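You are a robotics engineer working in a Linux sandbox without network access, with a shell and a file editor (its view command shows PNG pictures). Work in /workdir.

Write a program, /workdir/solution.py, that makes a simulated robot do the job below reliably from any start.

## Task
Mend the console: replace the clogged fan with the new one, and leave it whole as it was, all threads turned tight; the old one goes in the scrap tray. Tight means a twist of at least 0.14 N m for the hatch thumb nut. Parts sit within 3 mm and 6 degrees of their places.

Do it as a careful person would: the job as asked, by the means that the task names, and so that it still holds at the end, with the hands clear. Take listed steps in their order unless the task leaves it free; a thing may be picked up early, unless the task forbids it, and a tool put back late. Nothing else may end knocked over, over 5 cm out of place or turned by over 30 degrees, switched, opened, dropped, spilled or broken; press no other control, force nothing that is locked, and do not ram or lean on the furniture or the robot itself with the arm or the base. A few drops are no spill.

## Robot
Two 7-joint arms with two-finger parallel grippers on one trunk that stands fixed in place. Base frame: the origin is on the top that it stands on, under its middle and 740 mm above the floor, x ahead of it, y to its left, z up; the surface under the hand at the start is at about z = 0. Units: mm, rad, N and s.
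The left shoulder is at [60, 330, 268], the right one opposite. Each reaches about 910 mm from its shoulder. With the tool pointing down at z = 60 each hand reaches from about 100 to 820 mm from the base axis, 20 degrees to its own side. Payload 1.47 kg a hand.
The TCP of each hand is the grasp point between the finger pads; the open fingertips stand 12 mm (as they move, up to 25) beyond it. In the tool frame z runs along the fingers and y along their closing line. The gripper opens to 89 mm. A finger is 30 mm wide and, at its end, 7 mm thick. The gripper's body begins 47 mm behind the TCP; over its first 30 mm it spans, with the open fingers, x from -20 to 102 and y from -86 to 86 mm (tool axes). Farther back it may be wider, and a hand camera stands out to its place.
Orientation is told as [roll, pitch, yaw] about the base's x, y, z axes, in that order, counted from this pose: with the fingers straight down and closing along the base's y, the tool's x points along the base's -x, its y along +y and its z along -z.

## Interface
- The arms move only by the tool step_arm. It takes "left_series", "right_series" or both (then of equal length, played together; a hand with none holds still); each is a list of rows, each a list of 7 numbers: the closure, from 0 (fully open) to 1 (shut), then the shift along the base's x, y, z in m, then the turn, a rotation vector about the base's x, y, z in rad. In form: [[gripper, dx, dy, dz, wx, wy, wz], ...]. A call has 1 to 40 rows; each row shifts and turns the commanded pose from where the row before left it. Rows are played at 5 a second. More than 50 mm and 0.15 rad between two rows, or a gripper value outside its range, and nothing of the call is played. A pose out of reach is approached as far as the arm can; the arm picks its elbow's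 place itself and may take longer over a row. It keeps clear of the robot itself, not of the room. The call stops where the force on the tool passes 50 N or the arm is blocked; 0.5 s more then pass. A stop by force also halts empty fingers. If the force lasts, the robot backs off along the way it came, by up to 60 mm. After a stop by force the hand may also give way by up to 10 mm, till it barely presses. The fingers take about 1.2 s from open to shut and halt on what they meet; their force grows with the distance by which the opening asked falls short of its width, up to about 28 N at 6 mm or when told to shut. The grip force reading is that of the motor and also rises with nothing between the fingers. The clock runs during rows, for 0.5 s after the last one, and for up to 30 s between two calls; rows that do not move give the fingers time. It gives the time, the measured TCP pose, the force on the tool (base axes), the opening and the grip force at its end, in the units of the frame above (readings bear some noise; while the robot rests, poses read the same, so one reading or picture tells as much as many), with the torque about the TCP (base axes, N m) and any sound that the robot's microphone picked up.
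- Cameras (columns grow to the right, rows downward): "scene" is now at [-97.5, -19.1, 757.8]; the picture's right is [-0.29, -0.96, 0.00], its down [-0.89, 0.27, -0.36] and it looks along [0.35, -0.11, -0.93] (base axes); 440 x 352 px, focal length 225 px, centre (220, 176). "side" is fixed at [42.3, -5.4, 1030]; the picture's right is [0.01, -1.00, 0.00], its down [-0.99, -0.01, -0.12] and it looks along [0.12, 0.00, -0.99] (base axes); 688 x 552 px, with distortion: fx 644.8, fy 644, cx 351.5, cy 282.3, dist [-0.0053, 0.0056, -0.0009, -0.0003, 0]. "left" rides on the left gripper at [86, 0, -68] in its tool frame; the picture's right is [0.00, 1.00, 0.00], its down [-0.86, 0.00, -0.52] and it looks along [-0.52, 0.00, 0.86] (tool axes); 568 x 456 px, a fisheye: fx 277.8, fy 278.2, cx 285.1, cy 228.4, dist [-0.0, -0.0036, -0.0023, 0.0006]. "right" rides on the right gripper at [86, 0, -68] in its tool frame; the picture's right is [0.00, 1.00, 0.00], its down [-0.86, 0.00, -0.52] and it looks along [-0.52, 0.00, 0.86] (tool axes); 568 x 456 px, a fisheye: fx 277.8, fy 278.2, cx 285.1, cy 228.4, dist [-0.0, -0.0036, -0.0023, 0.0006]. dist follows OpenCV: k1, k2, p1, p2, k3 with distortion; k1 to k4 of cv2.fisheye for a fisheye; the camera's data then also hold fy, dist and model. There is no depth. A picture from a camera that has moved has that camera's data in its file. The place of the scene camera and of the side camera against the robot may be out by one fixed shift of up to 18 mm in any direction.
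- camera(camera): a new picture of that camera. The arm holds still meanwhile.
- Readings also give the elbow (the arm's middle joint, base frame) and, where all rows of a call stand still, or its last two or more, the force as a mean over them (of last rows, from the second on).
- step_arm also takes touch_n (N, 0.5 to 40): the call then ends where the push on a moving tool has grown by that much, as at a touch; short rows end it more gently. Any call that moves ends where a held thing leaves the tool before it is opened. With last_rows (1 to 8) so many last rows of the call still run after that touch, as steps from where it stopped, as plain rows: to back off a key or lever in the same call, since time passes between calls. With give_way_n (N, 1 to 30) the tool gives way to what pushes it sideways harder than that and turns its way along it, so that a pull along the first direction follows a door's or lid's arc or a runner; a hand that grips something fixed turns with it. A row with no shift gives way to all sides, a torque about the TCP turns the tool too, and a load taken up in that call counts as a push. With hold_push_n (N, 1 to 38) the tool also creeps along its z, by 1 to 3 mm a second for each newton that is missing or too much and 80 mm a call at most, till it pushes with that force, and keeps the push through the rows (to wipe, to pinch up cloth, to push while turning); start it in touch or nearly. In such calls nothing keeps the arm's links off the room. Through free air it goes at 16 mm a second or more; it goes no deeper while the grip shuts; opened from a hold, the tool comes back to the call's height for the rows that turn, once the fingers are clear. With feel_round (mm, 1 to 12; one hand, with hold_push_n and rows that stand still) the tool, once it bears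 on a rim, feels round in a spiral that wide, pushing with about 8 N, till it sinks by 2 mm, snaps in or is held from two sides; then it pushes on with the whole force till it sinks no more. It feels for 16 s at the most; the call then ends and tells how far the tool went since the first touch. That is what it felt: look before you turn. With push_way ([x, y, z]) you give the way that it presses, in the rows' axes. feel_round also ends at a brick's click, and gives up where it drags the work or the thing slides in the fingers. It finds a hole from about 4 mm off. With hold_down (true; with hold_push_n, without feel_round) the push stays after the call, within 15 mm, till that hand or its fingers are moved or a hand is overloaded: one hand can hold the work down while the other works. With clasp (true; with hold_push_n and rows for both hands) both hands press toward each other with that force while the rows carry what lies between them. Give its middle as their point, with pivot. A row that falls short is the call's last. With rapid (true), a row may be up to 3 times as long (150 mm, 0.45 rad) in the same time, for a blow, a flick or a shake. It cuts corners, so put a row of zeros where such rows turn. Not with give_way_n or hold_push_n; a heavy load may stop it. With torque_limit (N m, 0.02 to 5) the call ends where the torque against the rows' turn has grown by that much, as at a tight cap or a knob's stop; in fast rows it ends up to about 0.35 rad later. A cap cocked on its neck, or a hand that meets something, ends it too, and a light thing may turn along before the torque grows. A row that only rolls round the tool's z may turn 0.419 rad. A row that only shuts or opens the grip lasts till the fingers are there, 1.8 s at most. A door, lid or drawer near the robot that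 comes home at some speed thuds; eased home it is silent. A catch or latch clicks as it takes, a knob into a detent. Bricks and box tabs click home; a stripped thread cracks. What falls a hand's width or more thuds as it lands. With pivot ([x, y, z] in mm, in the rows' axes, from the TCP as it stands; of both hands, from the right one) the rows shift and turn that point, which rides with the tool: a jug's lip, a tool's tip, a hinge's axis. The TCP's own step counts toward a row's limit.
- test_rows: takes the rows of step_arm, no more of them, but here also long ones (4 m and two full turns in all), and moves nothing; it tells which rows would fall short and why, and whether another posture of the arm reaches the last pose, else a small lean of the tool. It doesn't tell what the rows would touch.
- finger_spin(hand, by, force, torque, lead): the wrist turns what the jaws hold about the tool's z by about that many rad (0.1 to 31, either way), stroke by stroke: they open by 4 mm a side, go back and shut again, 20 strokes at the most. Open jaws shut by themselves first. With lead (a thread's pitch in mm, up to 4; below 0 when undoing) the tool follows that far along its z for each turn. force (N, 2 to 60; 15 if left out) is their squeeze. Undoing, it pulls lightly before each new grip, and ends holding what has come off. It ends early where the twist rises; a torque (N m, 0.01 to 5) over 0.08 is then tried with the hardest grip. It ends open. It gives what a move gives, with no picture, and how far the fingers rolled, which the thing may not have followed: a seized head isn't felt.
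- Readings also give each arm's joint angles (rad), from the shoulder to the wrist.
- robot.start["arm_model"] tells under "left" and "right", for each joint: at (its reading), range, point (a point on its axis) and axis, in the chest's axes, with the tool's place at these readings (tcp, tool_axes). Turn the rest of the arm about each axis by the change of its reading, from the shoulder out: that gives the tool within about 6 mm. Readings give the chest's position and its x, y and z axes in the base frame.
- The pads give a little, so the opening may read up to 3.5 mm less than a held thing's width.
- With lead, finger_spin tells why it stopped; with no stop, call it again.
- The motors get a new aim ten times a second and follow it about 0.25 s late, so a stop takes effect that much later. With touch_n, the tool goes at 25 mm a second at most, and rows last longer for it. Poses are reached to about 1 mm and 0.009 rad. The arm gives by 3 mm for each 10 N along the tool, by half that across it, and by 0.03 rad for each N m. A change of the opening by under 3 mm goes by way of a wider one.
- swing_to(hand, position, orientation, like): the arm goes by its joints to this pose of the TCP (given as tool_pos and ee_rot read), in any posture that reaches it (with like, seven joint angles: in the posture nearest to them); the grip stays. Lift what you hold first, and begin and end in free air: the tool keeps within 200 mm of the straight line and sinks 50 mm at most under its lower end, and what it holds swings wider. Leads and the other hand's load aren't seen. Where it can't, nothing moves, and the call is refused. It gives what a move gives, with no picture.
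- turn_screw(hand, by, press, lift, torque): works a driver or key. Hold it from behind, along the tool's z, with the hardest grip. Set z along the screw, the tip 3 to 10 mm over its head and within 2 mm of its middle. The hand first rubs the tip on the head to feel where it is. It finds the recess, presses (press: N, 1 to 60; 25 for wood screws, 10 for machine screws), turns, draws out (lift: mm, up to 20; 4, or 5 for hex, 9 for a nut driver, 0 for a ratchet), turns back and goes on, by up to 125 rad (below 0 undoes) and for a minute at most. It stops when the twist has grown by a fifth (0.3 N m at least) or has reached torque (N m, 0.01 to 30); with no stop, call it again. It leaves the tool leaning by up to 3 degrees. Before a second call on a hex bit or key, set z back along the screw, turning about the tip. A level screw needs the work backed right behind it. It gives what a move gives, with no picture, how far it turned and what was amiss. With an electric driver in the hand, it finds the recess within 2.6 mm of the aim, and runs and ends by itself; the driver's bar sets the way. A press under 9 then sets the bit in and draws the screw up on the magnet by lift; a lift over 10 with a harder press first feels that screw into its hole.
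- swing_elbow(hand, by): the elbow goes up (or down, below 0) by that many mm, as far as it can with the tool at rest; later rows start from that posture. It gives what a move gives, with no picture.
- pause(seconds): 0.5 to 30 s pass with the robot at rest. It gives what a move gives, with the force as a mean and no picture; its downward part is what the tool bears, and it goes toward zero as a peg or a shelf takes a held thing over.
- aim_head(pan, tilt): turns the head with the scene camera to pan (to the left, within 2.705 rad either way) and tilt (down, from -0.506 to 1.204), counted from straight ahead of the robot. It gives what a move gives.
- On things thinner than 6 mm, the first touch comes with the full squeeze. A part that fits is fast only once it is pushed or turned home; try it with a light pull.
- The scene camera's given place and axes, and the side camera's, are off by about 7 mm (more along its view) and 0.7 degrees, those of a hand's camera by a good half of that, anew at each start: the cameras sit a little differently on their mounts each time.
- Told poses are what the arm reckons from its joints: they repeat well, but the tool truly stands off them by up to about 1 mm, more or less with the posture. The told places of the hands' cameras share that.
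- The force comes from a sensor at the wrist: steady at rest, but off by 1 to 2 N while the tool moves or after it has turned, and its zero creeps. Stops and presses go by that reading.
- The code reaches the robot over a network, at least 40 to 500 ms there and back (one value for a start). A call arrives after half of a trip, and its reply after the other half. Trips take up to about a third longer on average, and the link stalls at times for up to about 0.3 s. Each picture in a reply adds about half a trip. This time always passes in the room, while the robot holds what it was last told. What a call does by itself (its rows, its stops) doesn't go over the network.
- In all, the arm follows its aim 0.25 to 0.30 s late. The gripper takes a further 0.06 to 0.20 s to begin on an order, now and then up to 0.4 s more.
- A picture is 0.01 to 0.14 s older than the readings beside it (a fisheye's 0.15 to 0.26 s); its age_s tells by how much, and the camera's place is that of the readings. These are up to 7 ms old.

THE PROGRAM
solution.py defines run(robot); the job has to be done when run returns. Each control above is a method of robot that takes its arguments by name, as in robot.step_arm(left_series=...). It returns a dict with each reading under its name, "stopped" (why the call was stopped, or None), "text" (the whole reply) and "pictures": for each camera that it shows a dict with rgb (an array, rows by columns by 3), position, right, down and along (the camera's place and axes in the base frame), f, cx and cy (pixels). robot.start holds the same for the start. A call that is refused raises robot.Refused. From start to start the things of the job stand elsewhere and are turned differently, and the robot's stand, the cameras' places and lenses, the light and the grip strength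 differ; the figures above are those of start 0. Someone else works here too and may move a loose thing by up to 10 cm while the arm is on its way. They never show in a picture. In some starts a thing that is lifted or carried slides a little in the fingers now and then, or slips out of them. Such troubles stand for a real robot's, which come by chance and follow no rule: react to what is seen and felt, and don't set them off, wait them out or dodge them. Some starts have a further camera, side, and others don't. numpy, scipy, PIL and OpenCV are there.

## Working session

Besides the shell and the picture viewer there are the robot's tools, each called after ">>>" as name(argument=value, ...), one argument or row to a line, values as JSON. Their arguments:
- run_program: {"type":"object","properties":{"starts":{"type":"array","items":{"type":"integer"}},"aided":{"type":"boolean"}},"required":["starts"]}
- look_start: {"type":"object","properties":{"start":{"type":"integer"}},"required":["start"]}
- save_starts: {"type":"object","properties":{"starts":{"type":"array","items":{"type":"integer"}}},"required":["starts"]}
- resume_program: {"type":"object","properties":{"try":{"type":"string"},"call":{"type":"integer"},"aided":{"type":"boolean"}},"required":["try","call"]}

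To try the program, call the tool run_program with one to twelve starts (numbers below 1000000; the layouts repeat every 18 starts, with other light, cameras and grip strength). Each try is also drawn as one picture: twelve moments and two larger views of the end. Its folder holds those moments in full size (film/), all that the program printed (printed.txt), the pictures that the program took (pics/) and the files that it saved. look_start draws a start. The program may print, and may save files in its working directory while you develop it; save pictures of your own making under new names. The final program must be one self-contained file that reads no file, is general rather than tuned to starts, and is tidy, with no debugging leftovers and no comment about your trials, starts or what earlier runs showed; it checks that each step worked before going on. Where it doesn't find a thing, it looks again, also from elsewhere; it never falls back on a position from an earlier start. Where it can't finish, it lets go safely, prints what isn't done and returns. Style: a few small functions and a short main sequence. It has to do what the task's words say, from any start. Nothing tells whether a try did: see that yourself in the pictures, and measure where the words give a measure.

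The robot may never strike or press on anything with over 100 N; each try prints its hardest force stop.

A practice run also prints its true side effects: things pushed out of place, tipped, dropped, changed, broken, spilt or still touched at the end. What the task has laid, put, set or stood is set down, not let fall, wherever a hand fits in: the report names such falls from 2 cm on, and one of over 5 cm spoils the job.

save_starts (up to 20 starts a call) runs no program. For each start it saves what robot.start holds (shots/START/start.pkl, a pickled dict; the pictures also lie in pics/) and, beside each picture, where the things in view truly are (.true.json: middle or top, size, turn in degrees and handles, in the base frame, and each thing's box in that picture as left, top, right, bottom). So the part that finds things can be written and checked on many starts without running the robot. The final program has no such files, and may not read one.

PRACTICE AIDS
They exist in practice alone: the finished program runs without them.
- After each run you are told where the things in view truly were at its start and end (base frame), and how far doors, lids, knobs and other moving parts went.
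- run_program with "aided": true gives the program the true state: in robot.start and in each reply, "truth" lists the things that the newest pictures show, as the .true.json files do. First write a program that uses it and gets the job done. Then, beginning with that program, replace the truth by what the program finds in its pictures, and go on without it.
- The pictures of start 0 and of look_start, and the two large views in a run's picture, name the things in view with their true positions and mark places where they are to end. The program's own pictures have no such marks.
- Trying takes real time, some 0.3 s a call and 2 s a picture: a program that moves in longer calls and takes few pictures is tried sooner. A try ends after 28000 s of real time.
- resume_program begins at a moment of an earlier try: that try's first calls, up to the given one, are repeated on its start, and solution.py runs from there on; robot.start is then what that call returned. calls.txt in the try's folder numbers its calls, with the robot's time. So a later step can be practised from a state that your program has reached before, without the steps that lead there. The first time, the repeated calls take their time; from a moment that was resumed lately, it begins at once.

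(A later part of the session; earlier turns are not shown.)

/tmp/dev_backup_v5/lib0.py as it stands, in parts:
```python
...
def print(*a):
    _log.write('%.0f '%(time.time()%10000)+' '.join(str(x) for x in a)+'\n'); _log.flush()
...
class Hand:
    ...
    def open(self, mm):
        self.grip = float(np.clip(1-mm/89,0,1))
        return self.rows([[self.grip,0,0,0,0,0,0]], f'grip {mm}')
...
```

View /workdir/runs/036_start308/film.png

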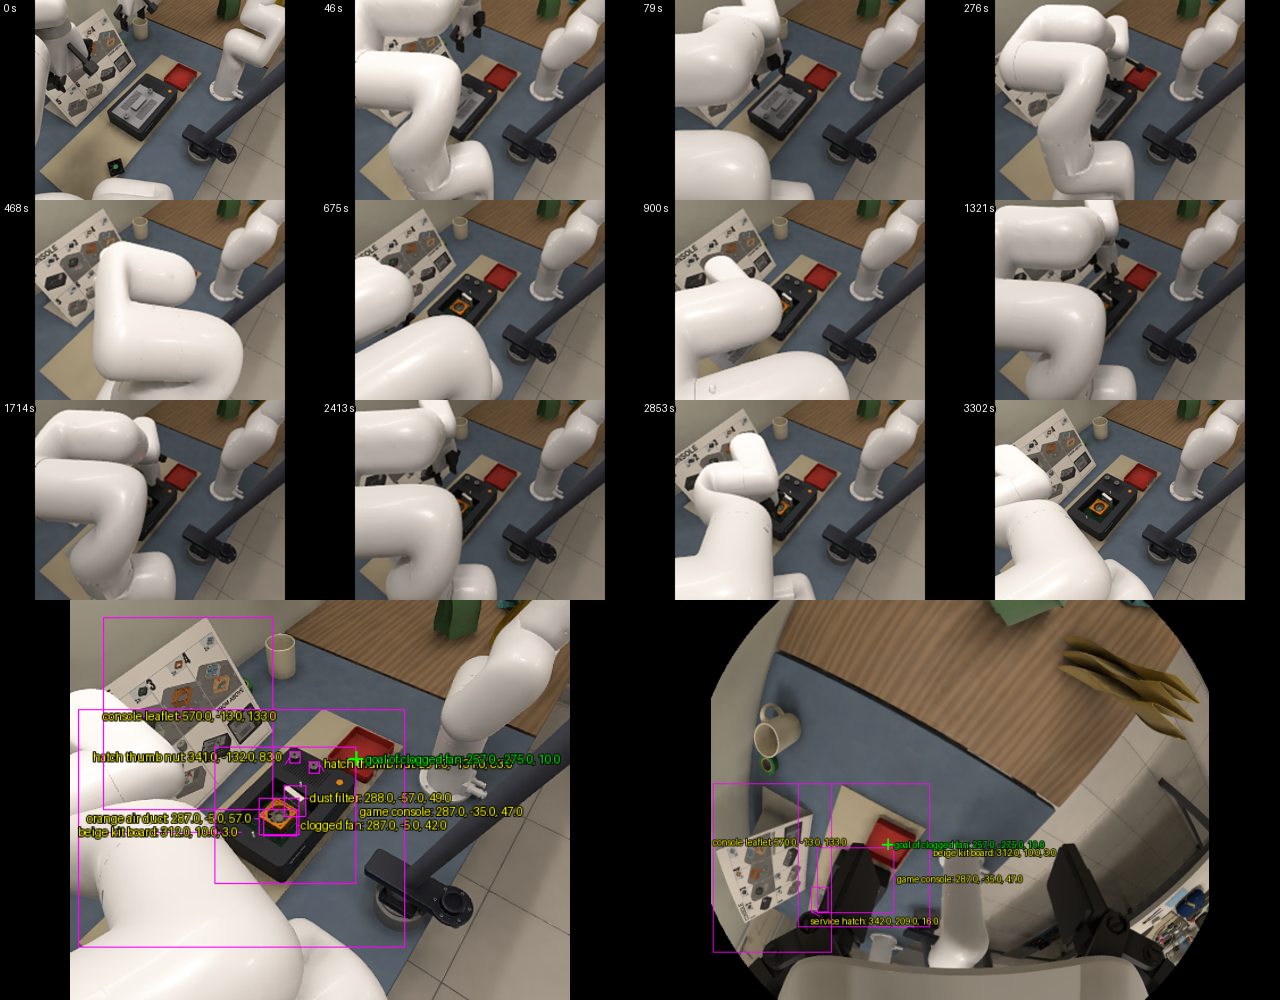

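```bash
cd /workdir; ls runs/036_start308/pics/*.png | wc -l; grep -n -i "left the tool" runs/036_start308/calls.txt | head; python3 - <<'E'
from PIL import Image
import glob
fs=sorted(glob.glob('runs/036_start308/pics/*_left.png'))
print([f.split('/')[-1][:3] for f in fs])
sel=fs[-60::10][:6]
W=Image.new('RGB',(568*3,456*2))
for i,f in enumerate(sel):
    W.paste(Image.open(f),(568*(i%3),456*(i//3)))
W.save('/tmp/s308.png'); print(sel)
E
for s in 300 301 302 303 304 305 306 307 309 310 311; do echo == $s; cat runs/036_start$s/printed.txt; done
```

```text
138
['000', '007', '010', '012', '015', '017', '020', '023', '026', '029', '032', '035', '037', '040', '042', '045', '048', '068', '070', '072', '075', '078', '098', '100', '104', '115', '118', '121', '131', '134', '137', '141', '144', '146', '149', '151', '153', '156', '158', '161', '163', '166', '168', '171', '173', '178', '180', '182', '185', '187', '189', '192', '194', '196', '198', '201', '205', '207', '210', '212', '214', '216', '219', '221', '223', '226', '229', '231', '234', '236', '238', '241', '245', '248', '250', '252', '254', '256', '259', '261', '263', '266', '268', '270', '272', '275', '277', '279', '281', '285', '288', '290', '292', '294', '296', '299', '301', '303', '305', '307', '309', '312', '314', '316', '318', '320', '323', '325', '327', '329', '331', '336', '338', '340', '342', '345', '348', '350', '352', '355', '357', '359', '361', '363', '365', '368', '370', '372', '375', '377', '379', '382', '385', '387', '390']
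['runs/036_start308/pics/252_left.png', 'runs/036_start308/pics/275_left.png', 'runs/036_start308/pics/299_left.png', 'runs/036_start308/pics/320_left.png', 'runs/036_start308/pics/345_left.png', 'runs/036_start308/pics/368_left.png']
== 300
The console is mended.
== 301
The console is mended.
== 302
Trying again: the fingers did not close on the new fan.
The console is mended.
== 303
Trying again: the hatch did not come up.
The console is mended.
== 304
The console is mended.
== 305
The console is mended.
== 306
The console is mended.
== 307
Trying again: the arm was stopped: stopped in row 8 (left hand): the held thing left the tool; the commanded pose is now the measured one.
Trying again: the arm was stopped: stopped in row 8 (left hand): the held thing left the tool; the commanded pose is now the measured one.
The console is mended.
== 309
Trying again: the fingers did not get down to the air duct.
The console is mended.
== 310
Trying again: the hatch did not come up.
Trying again: the air duct sits badly in the fingers.
Trying again: the arm was stopped: stopped in row 7 (left hand): the held thing left the tool; the commanded pose is now the measured one.
The console is mended.
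== 311
Trying again: the new fan is no longer where it was.
The console is mended.
```

View /tmp/s308.png

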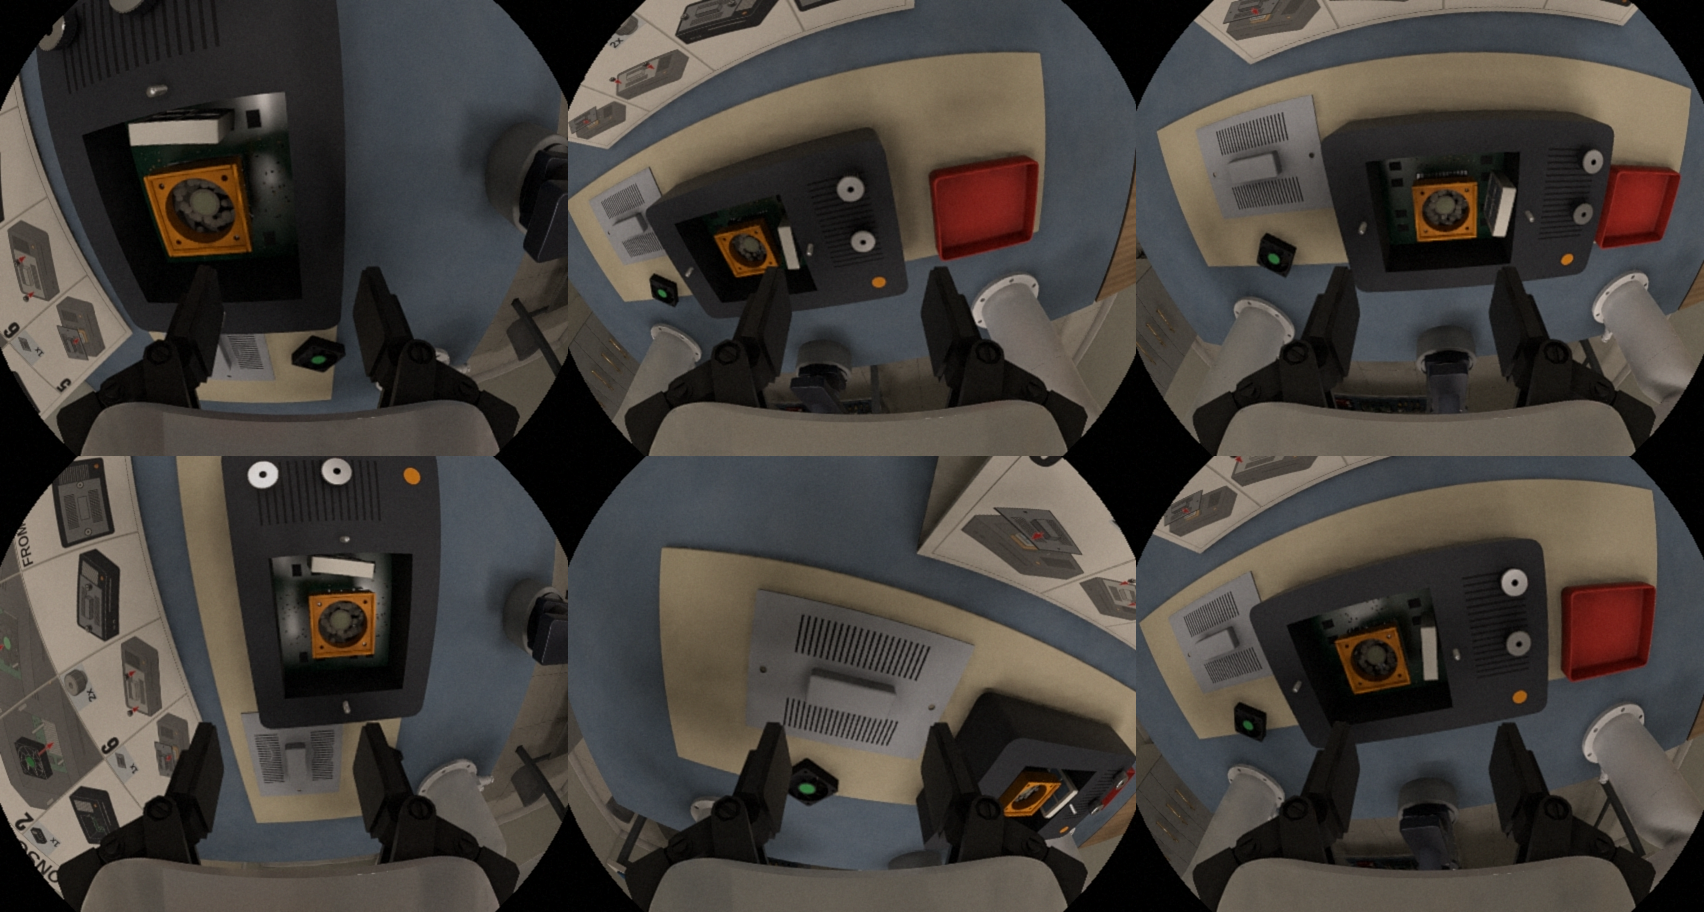

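View /workdir/runs/036_start310/film.png

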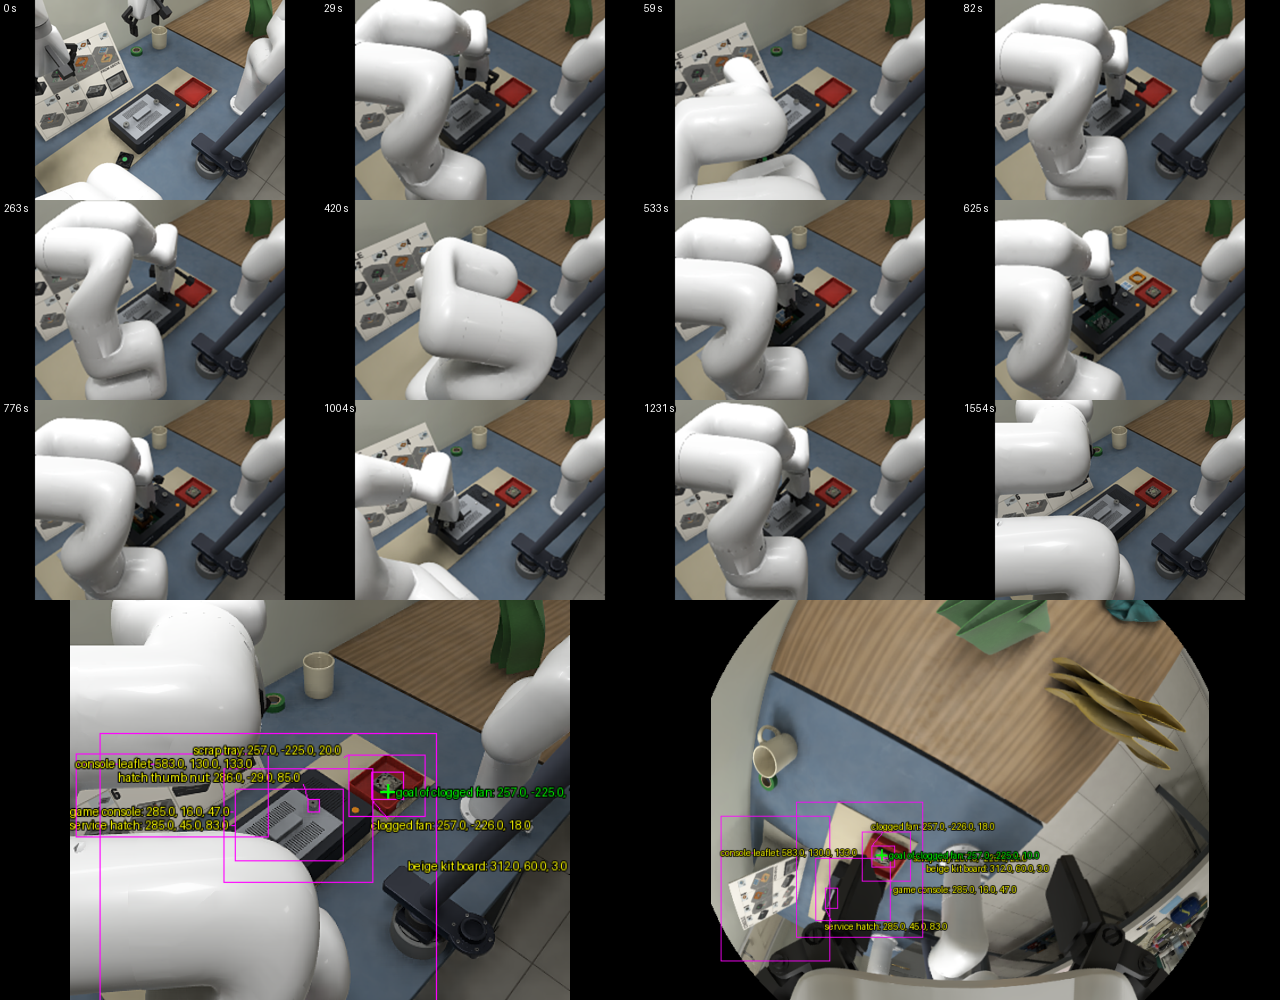

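```bash
cd /workdir; python3 -m py_compile solution.py && echo compiles; grep -n -i -E "open\(|imread|imwrite|pickle|truth|np\.load|np\.save|debug|TODO|start [0-9]|trial|earlier run" solution.py; grep -n -E "^(import|from) " solution.py; tail -90 solution.py
```

```text
compiles
6:import re
7:from contextlib import suppress
8:from copy import copy
9:from dataclasses import dataclass
10:from itertools import chain, cycle, islice, product
12:import cv2
13:import numpy as np
14:from numpy.linalg import inv, norm
15:from scipy.optimize import least_squares
16:from scipy.spatial.transform import Rotation
17:from scipy.stats import gmean
        return (np.abs(offset[:3, 3]) < (35, 45, 20)).all()
    square = tilt_of(offset) < 0.05 and (part.tight if part.is_nut else abs(wrap(yaw_of(offset), part.period)) < 0.07)
    return square and norm(offset[:2, 3]) < 4 and abs(offset[2, 3]) < 1.8


def let_go(bench):
    """End with an empty hand, clear of everything. What is still held is set down first."""
    hand, part = bench.hand, bench.held
    if part:
        part.lost = True
    if is_holding(bench) and hand.feel(at_height(hand.pose, max(TRAVEL_Z, hand.pose[2, 3] + 4)), force=8, step=4):
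        with suppress(Trouble, hand.robot.Refused):
            return park(bench, part)
    if is_holding(bench):
        hand.feel(at_height(hand.pose, 0))
        part.pose = level(hand.pose @ bench.hold)
    elif part:  # it fell somewhere on the way
        part.pose = frame((*(hand.pose - part.pose)[:2, 3] / 2, 0)) @ part.pose
    release(bench)


def persist(bench, step, *things):
    """Do a step, and after a mishap begin it anew."""
    for _ in range(7):
        try:
            return step(bench, *things)
        except (Trouble, bench.hand.robot.Refused) as trouble:
            print(f"Trying again: {trouble}.")
            let_go(bench)
    raise Trouble("it went wrong too often")


def find(bench, part):
    """Locate a part. A lost nut is first stood upright on the console's dark top, where it is easy to see."""
    if part.is_nut and not part.lost:
        part.last_seen, bench.failed_grasps = (part.pose, bench.overview()), []
    for _ in range(7):
        if not (part.is_nut and part.lost) or bench.find_nut(part):
            return bench.locate(part)
        take(bench, part)
        park(bench, part)
    raise Trouble("the thumb nut will not stand upright")


def set_aside(bench, part):
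    find(bench, part)
    take(bench, part)
    park(bench, part)


def put_in_place(bench, part):
    was_lost = part.lost
    bench.locate(part.support)
    find(bench, part)
    if is_home(bench, part) and not was_lost:
        return
    take(bench, part)
    if tilt_of(bench.hold) > 0.02:  # taken at a slant: set it down where it can be taken squarely
        park(bench, part)
        bench.locate(part)
        take(bench, part)
    install(bench, part)
    bench.confirm(bench.locate(part), part.support)
    if not is_home(bench, part):
        raise Trouble(f"the {part.name} does not sit right")


def stow_right_arm(bench):
    """Move the idle arm aside, with the bulge of its shoulder turned away from the work."""
    hand, position, yaw = Hand(bench.hand.robot, "right"), [275, -665, 420], 2.14
    hand.travel(frame(position, (0, 0, yaw)))
    with suppress(hand.robot.Refused):
        hand.command("swing_to", position=position, orientation=[0, 0, yaw], like=[0.3, -0.4, -1, 1.7, -0.3, 1.7, 0.3])


def run(robot):
    bench = Bench(Hand(robot, "left"))
    covers, fans = [*bench.nuts, bench.hatch, bench.filter, bench.duct], [bench.clogged_fan, bench.new_fan]
    steps = [("move the right arm aside", stow_right_arm), ("find the console, the tray and the new fan", Bench.survey)]
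    steps += [(f"take off the {part.name}", set_aside, part) for part in covers]
    steps += [(f"put the {part.name} in its place", put_in_place, part) for part in fans + covers[::-1]]
    steps += [("see that the clogged fan is still in the tray", put_in_place, bench.clogged_fan)]
    try:
        while steps:
            persist(bench, *steps[0][1:])
            steps.pop(0)
        bench.hand.travel(LOOKOUTS[0])
        print("The console is mended.")
    except (Trouble, robot.Refused) as trouble:
        print(f"Stopped, as {trouble}. Not done: " + "; ".join(step[0] for step in steps) + ".")
```

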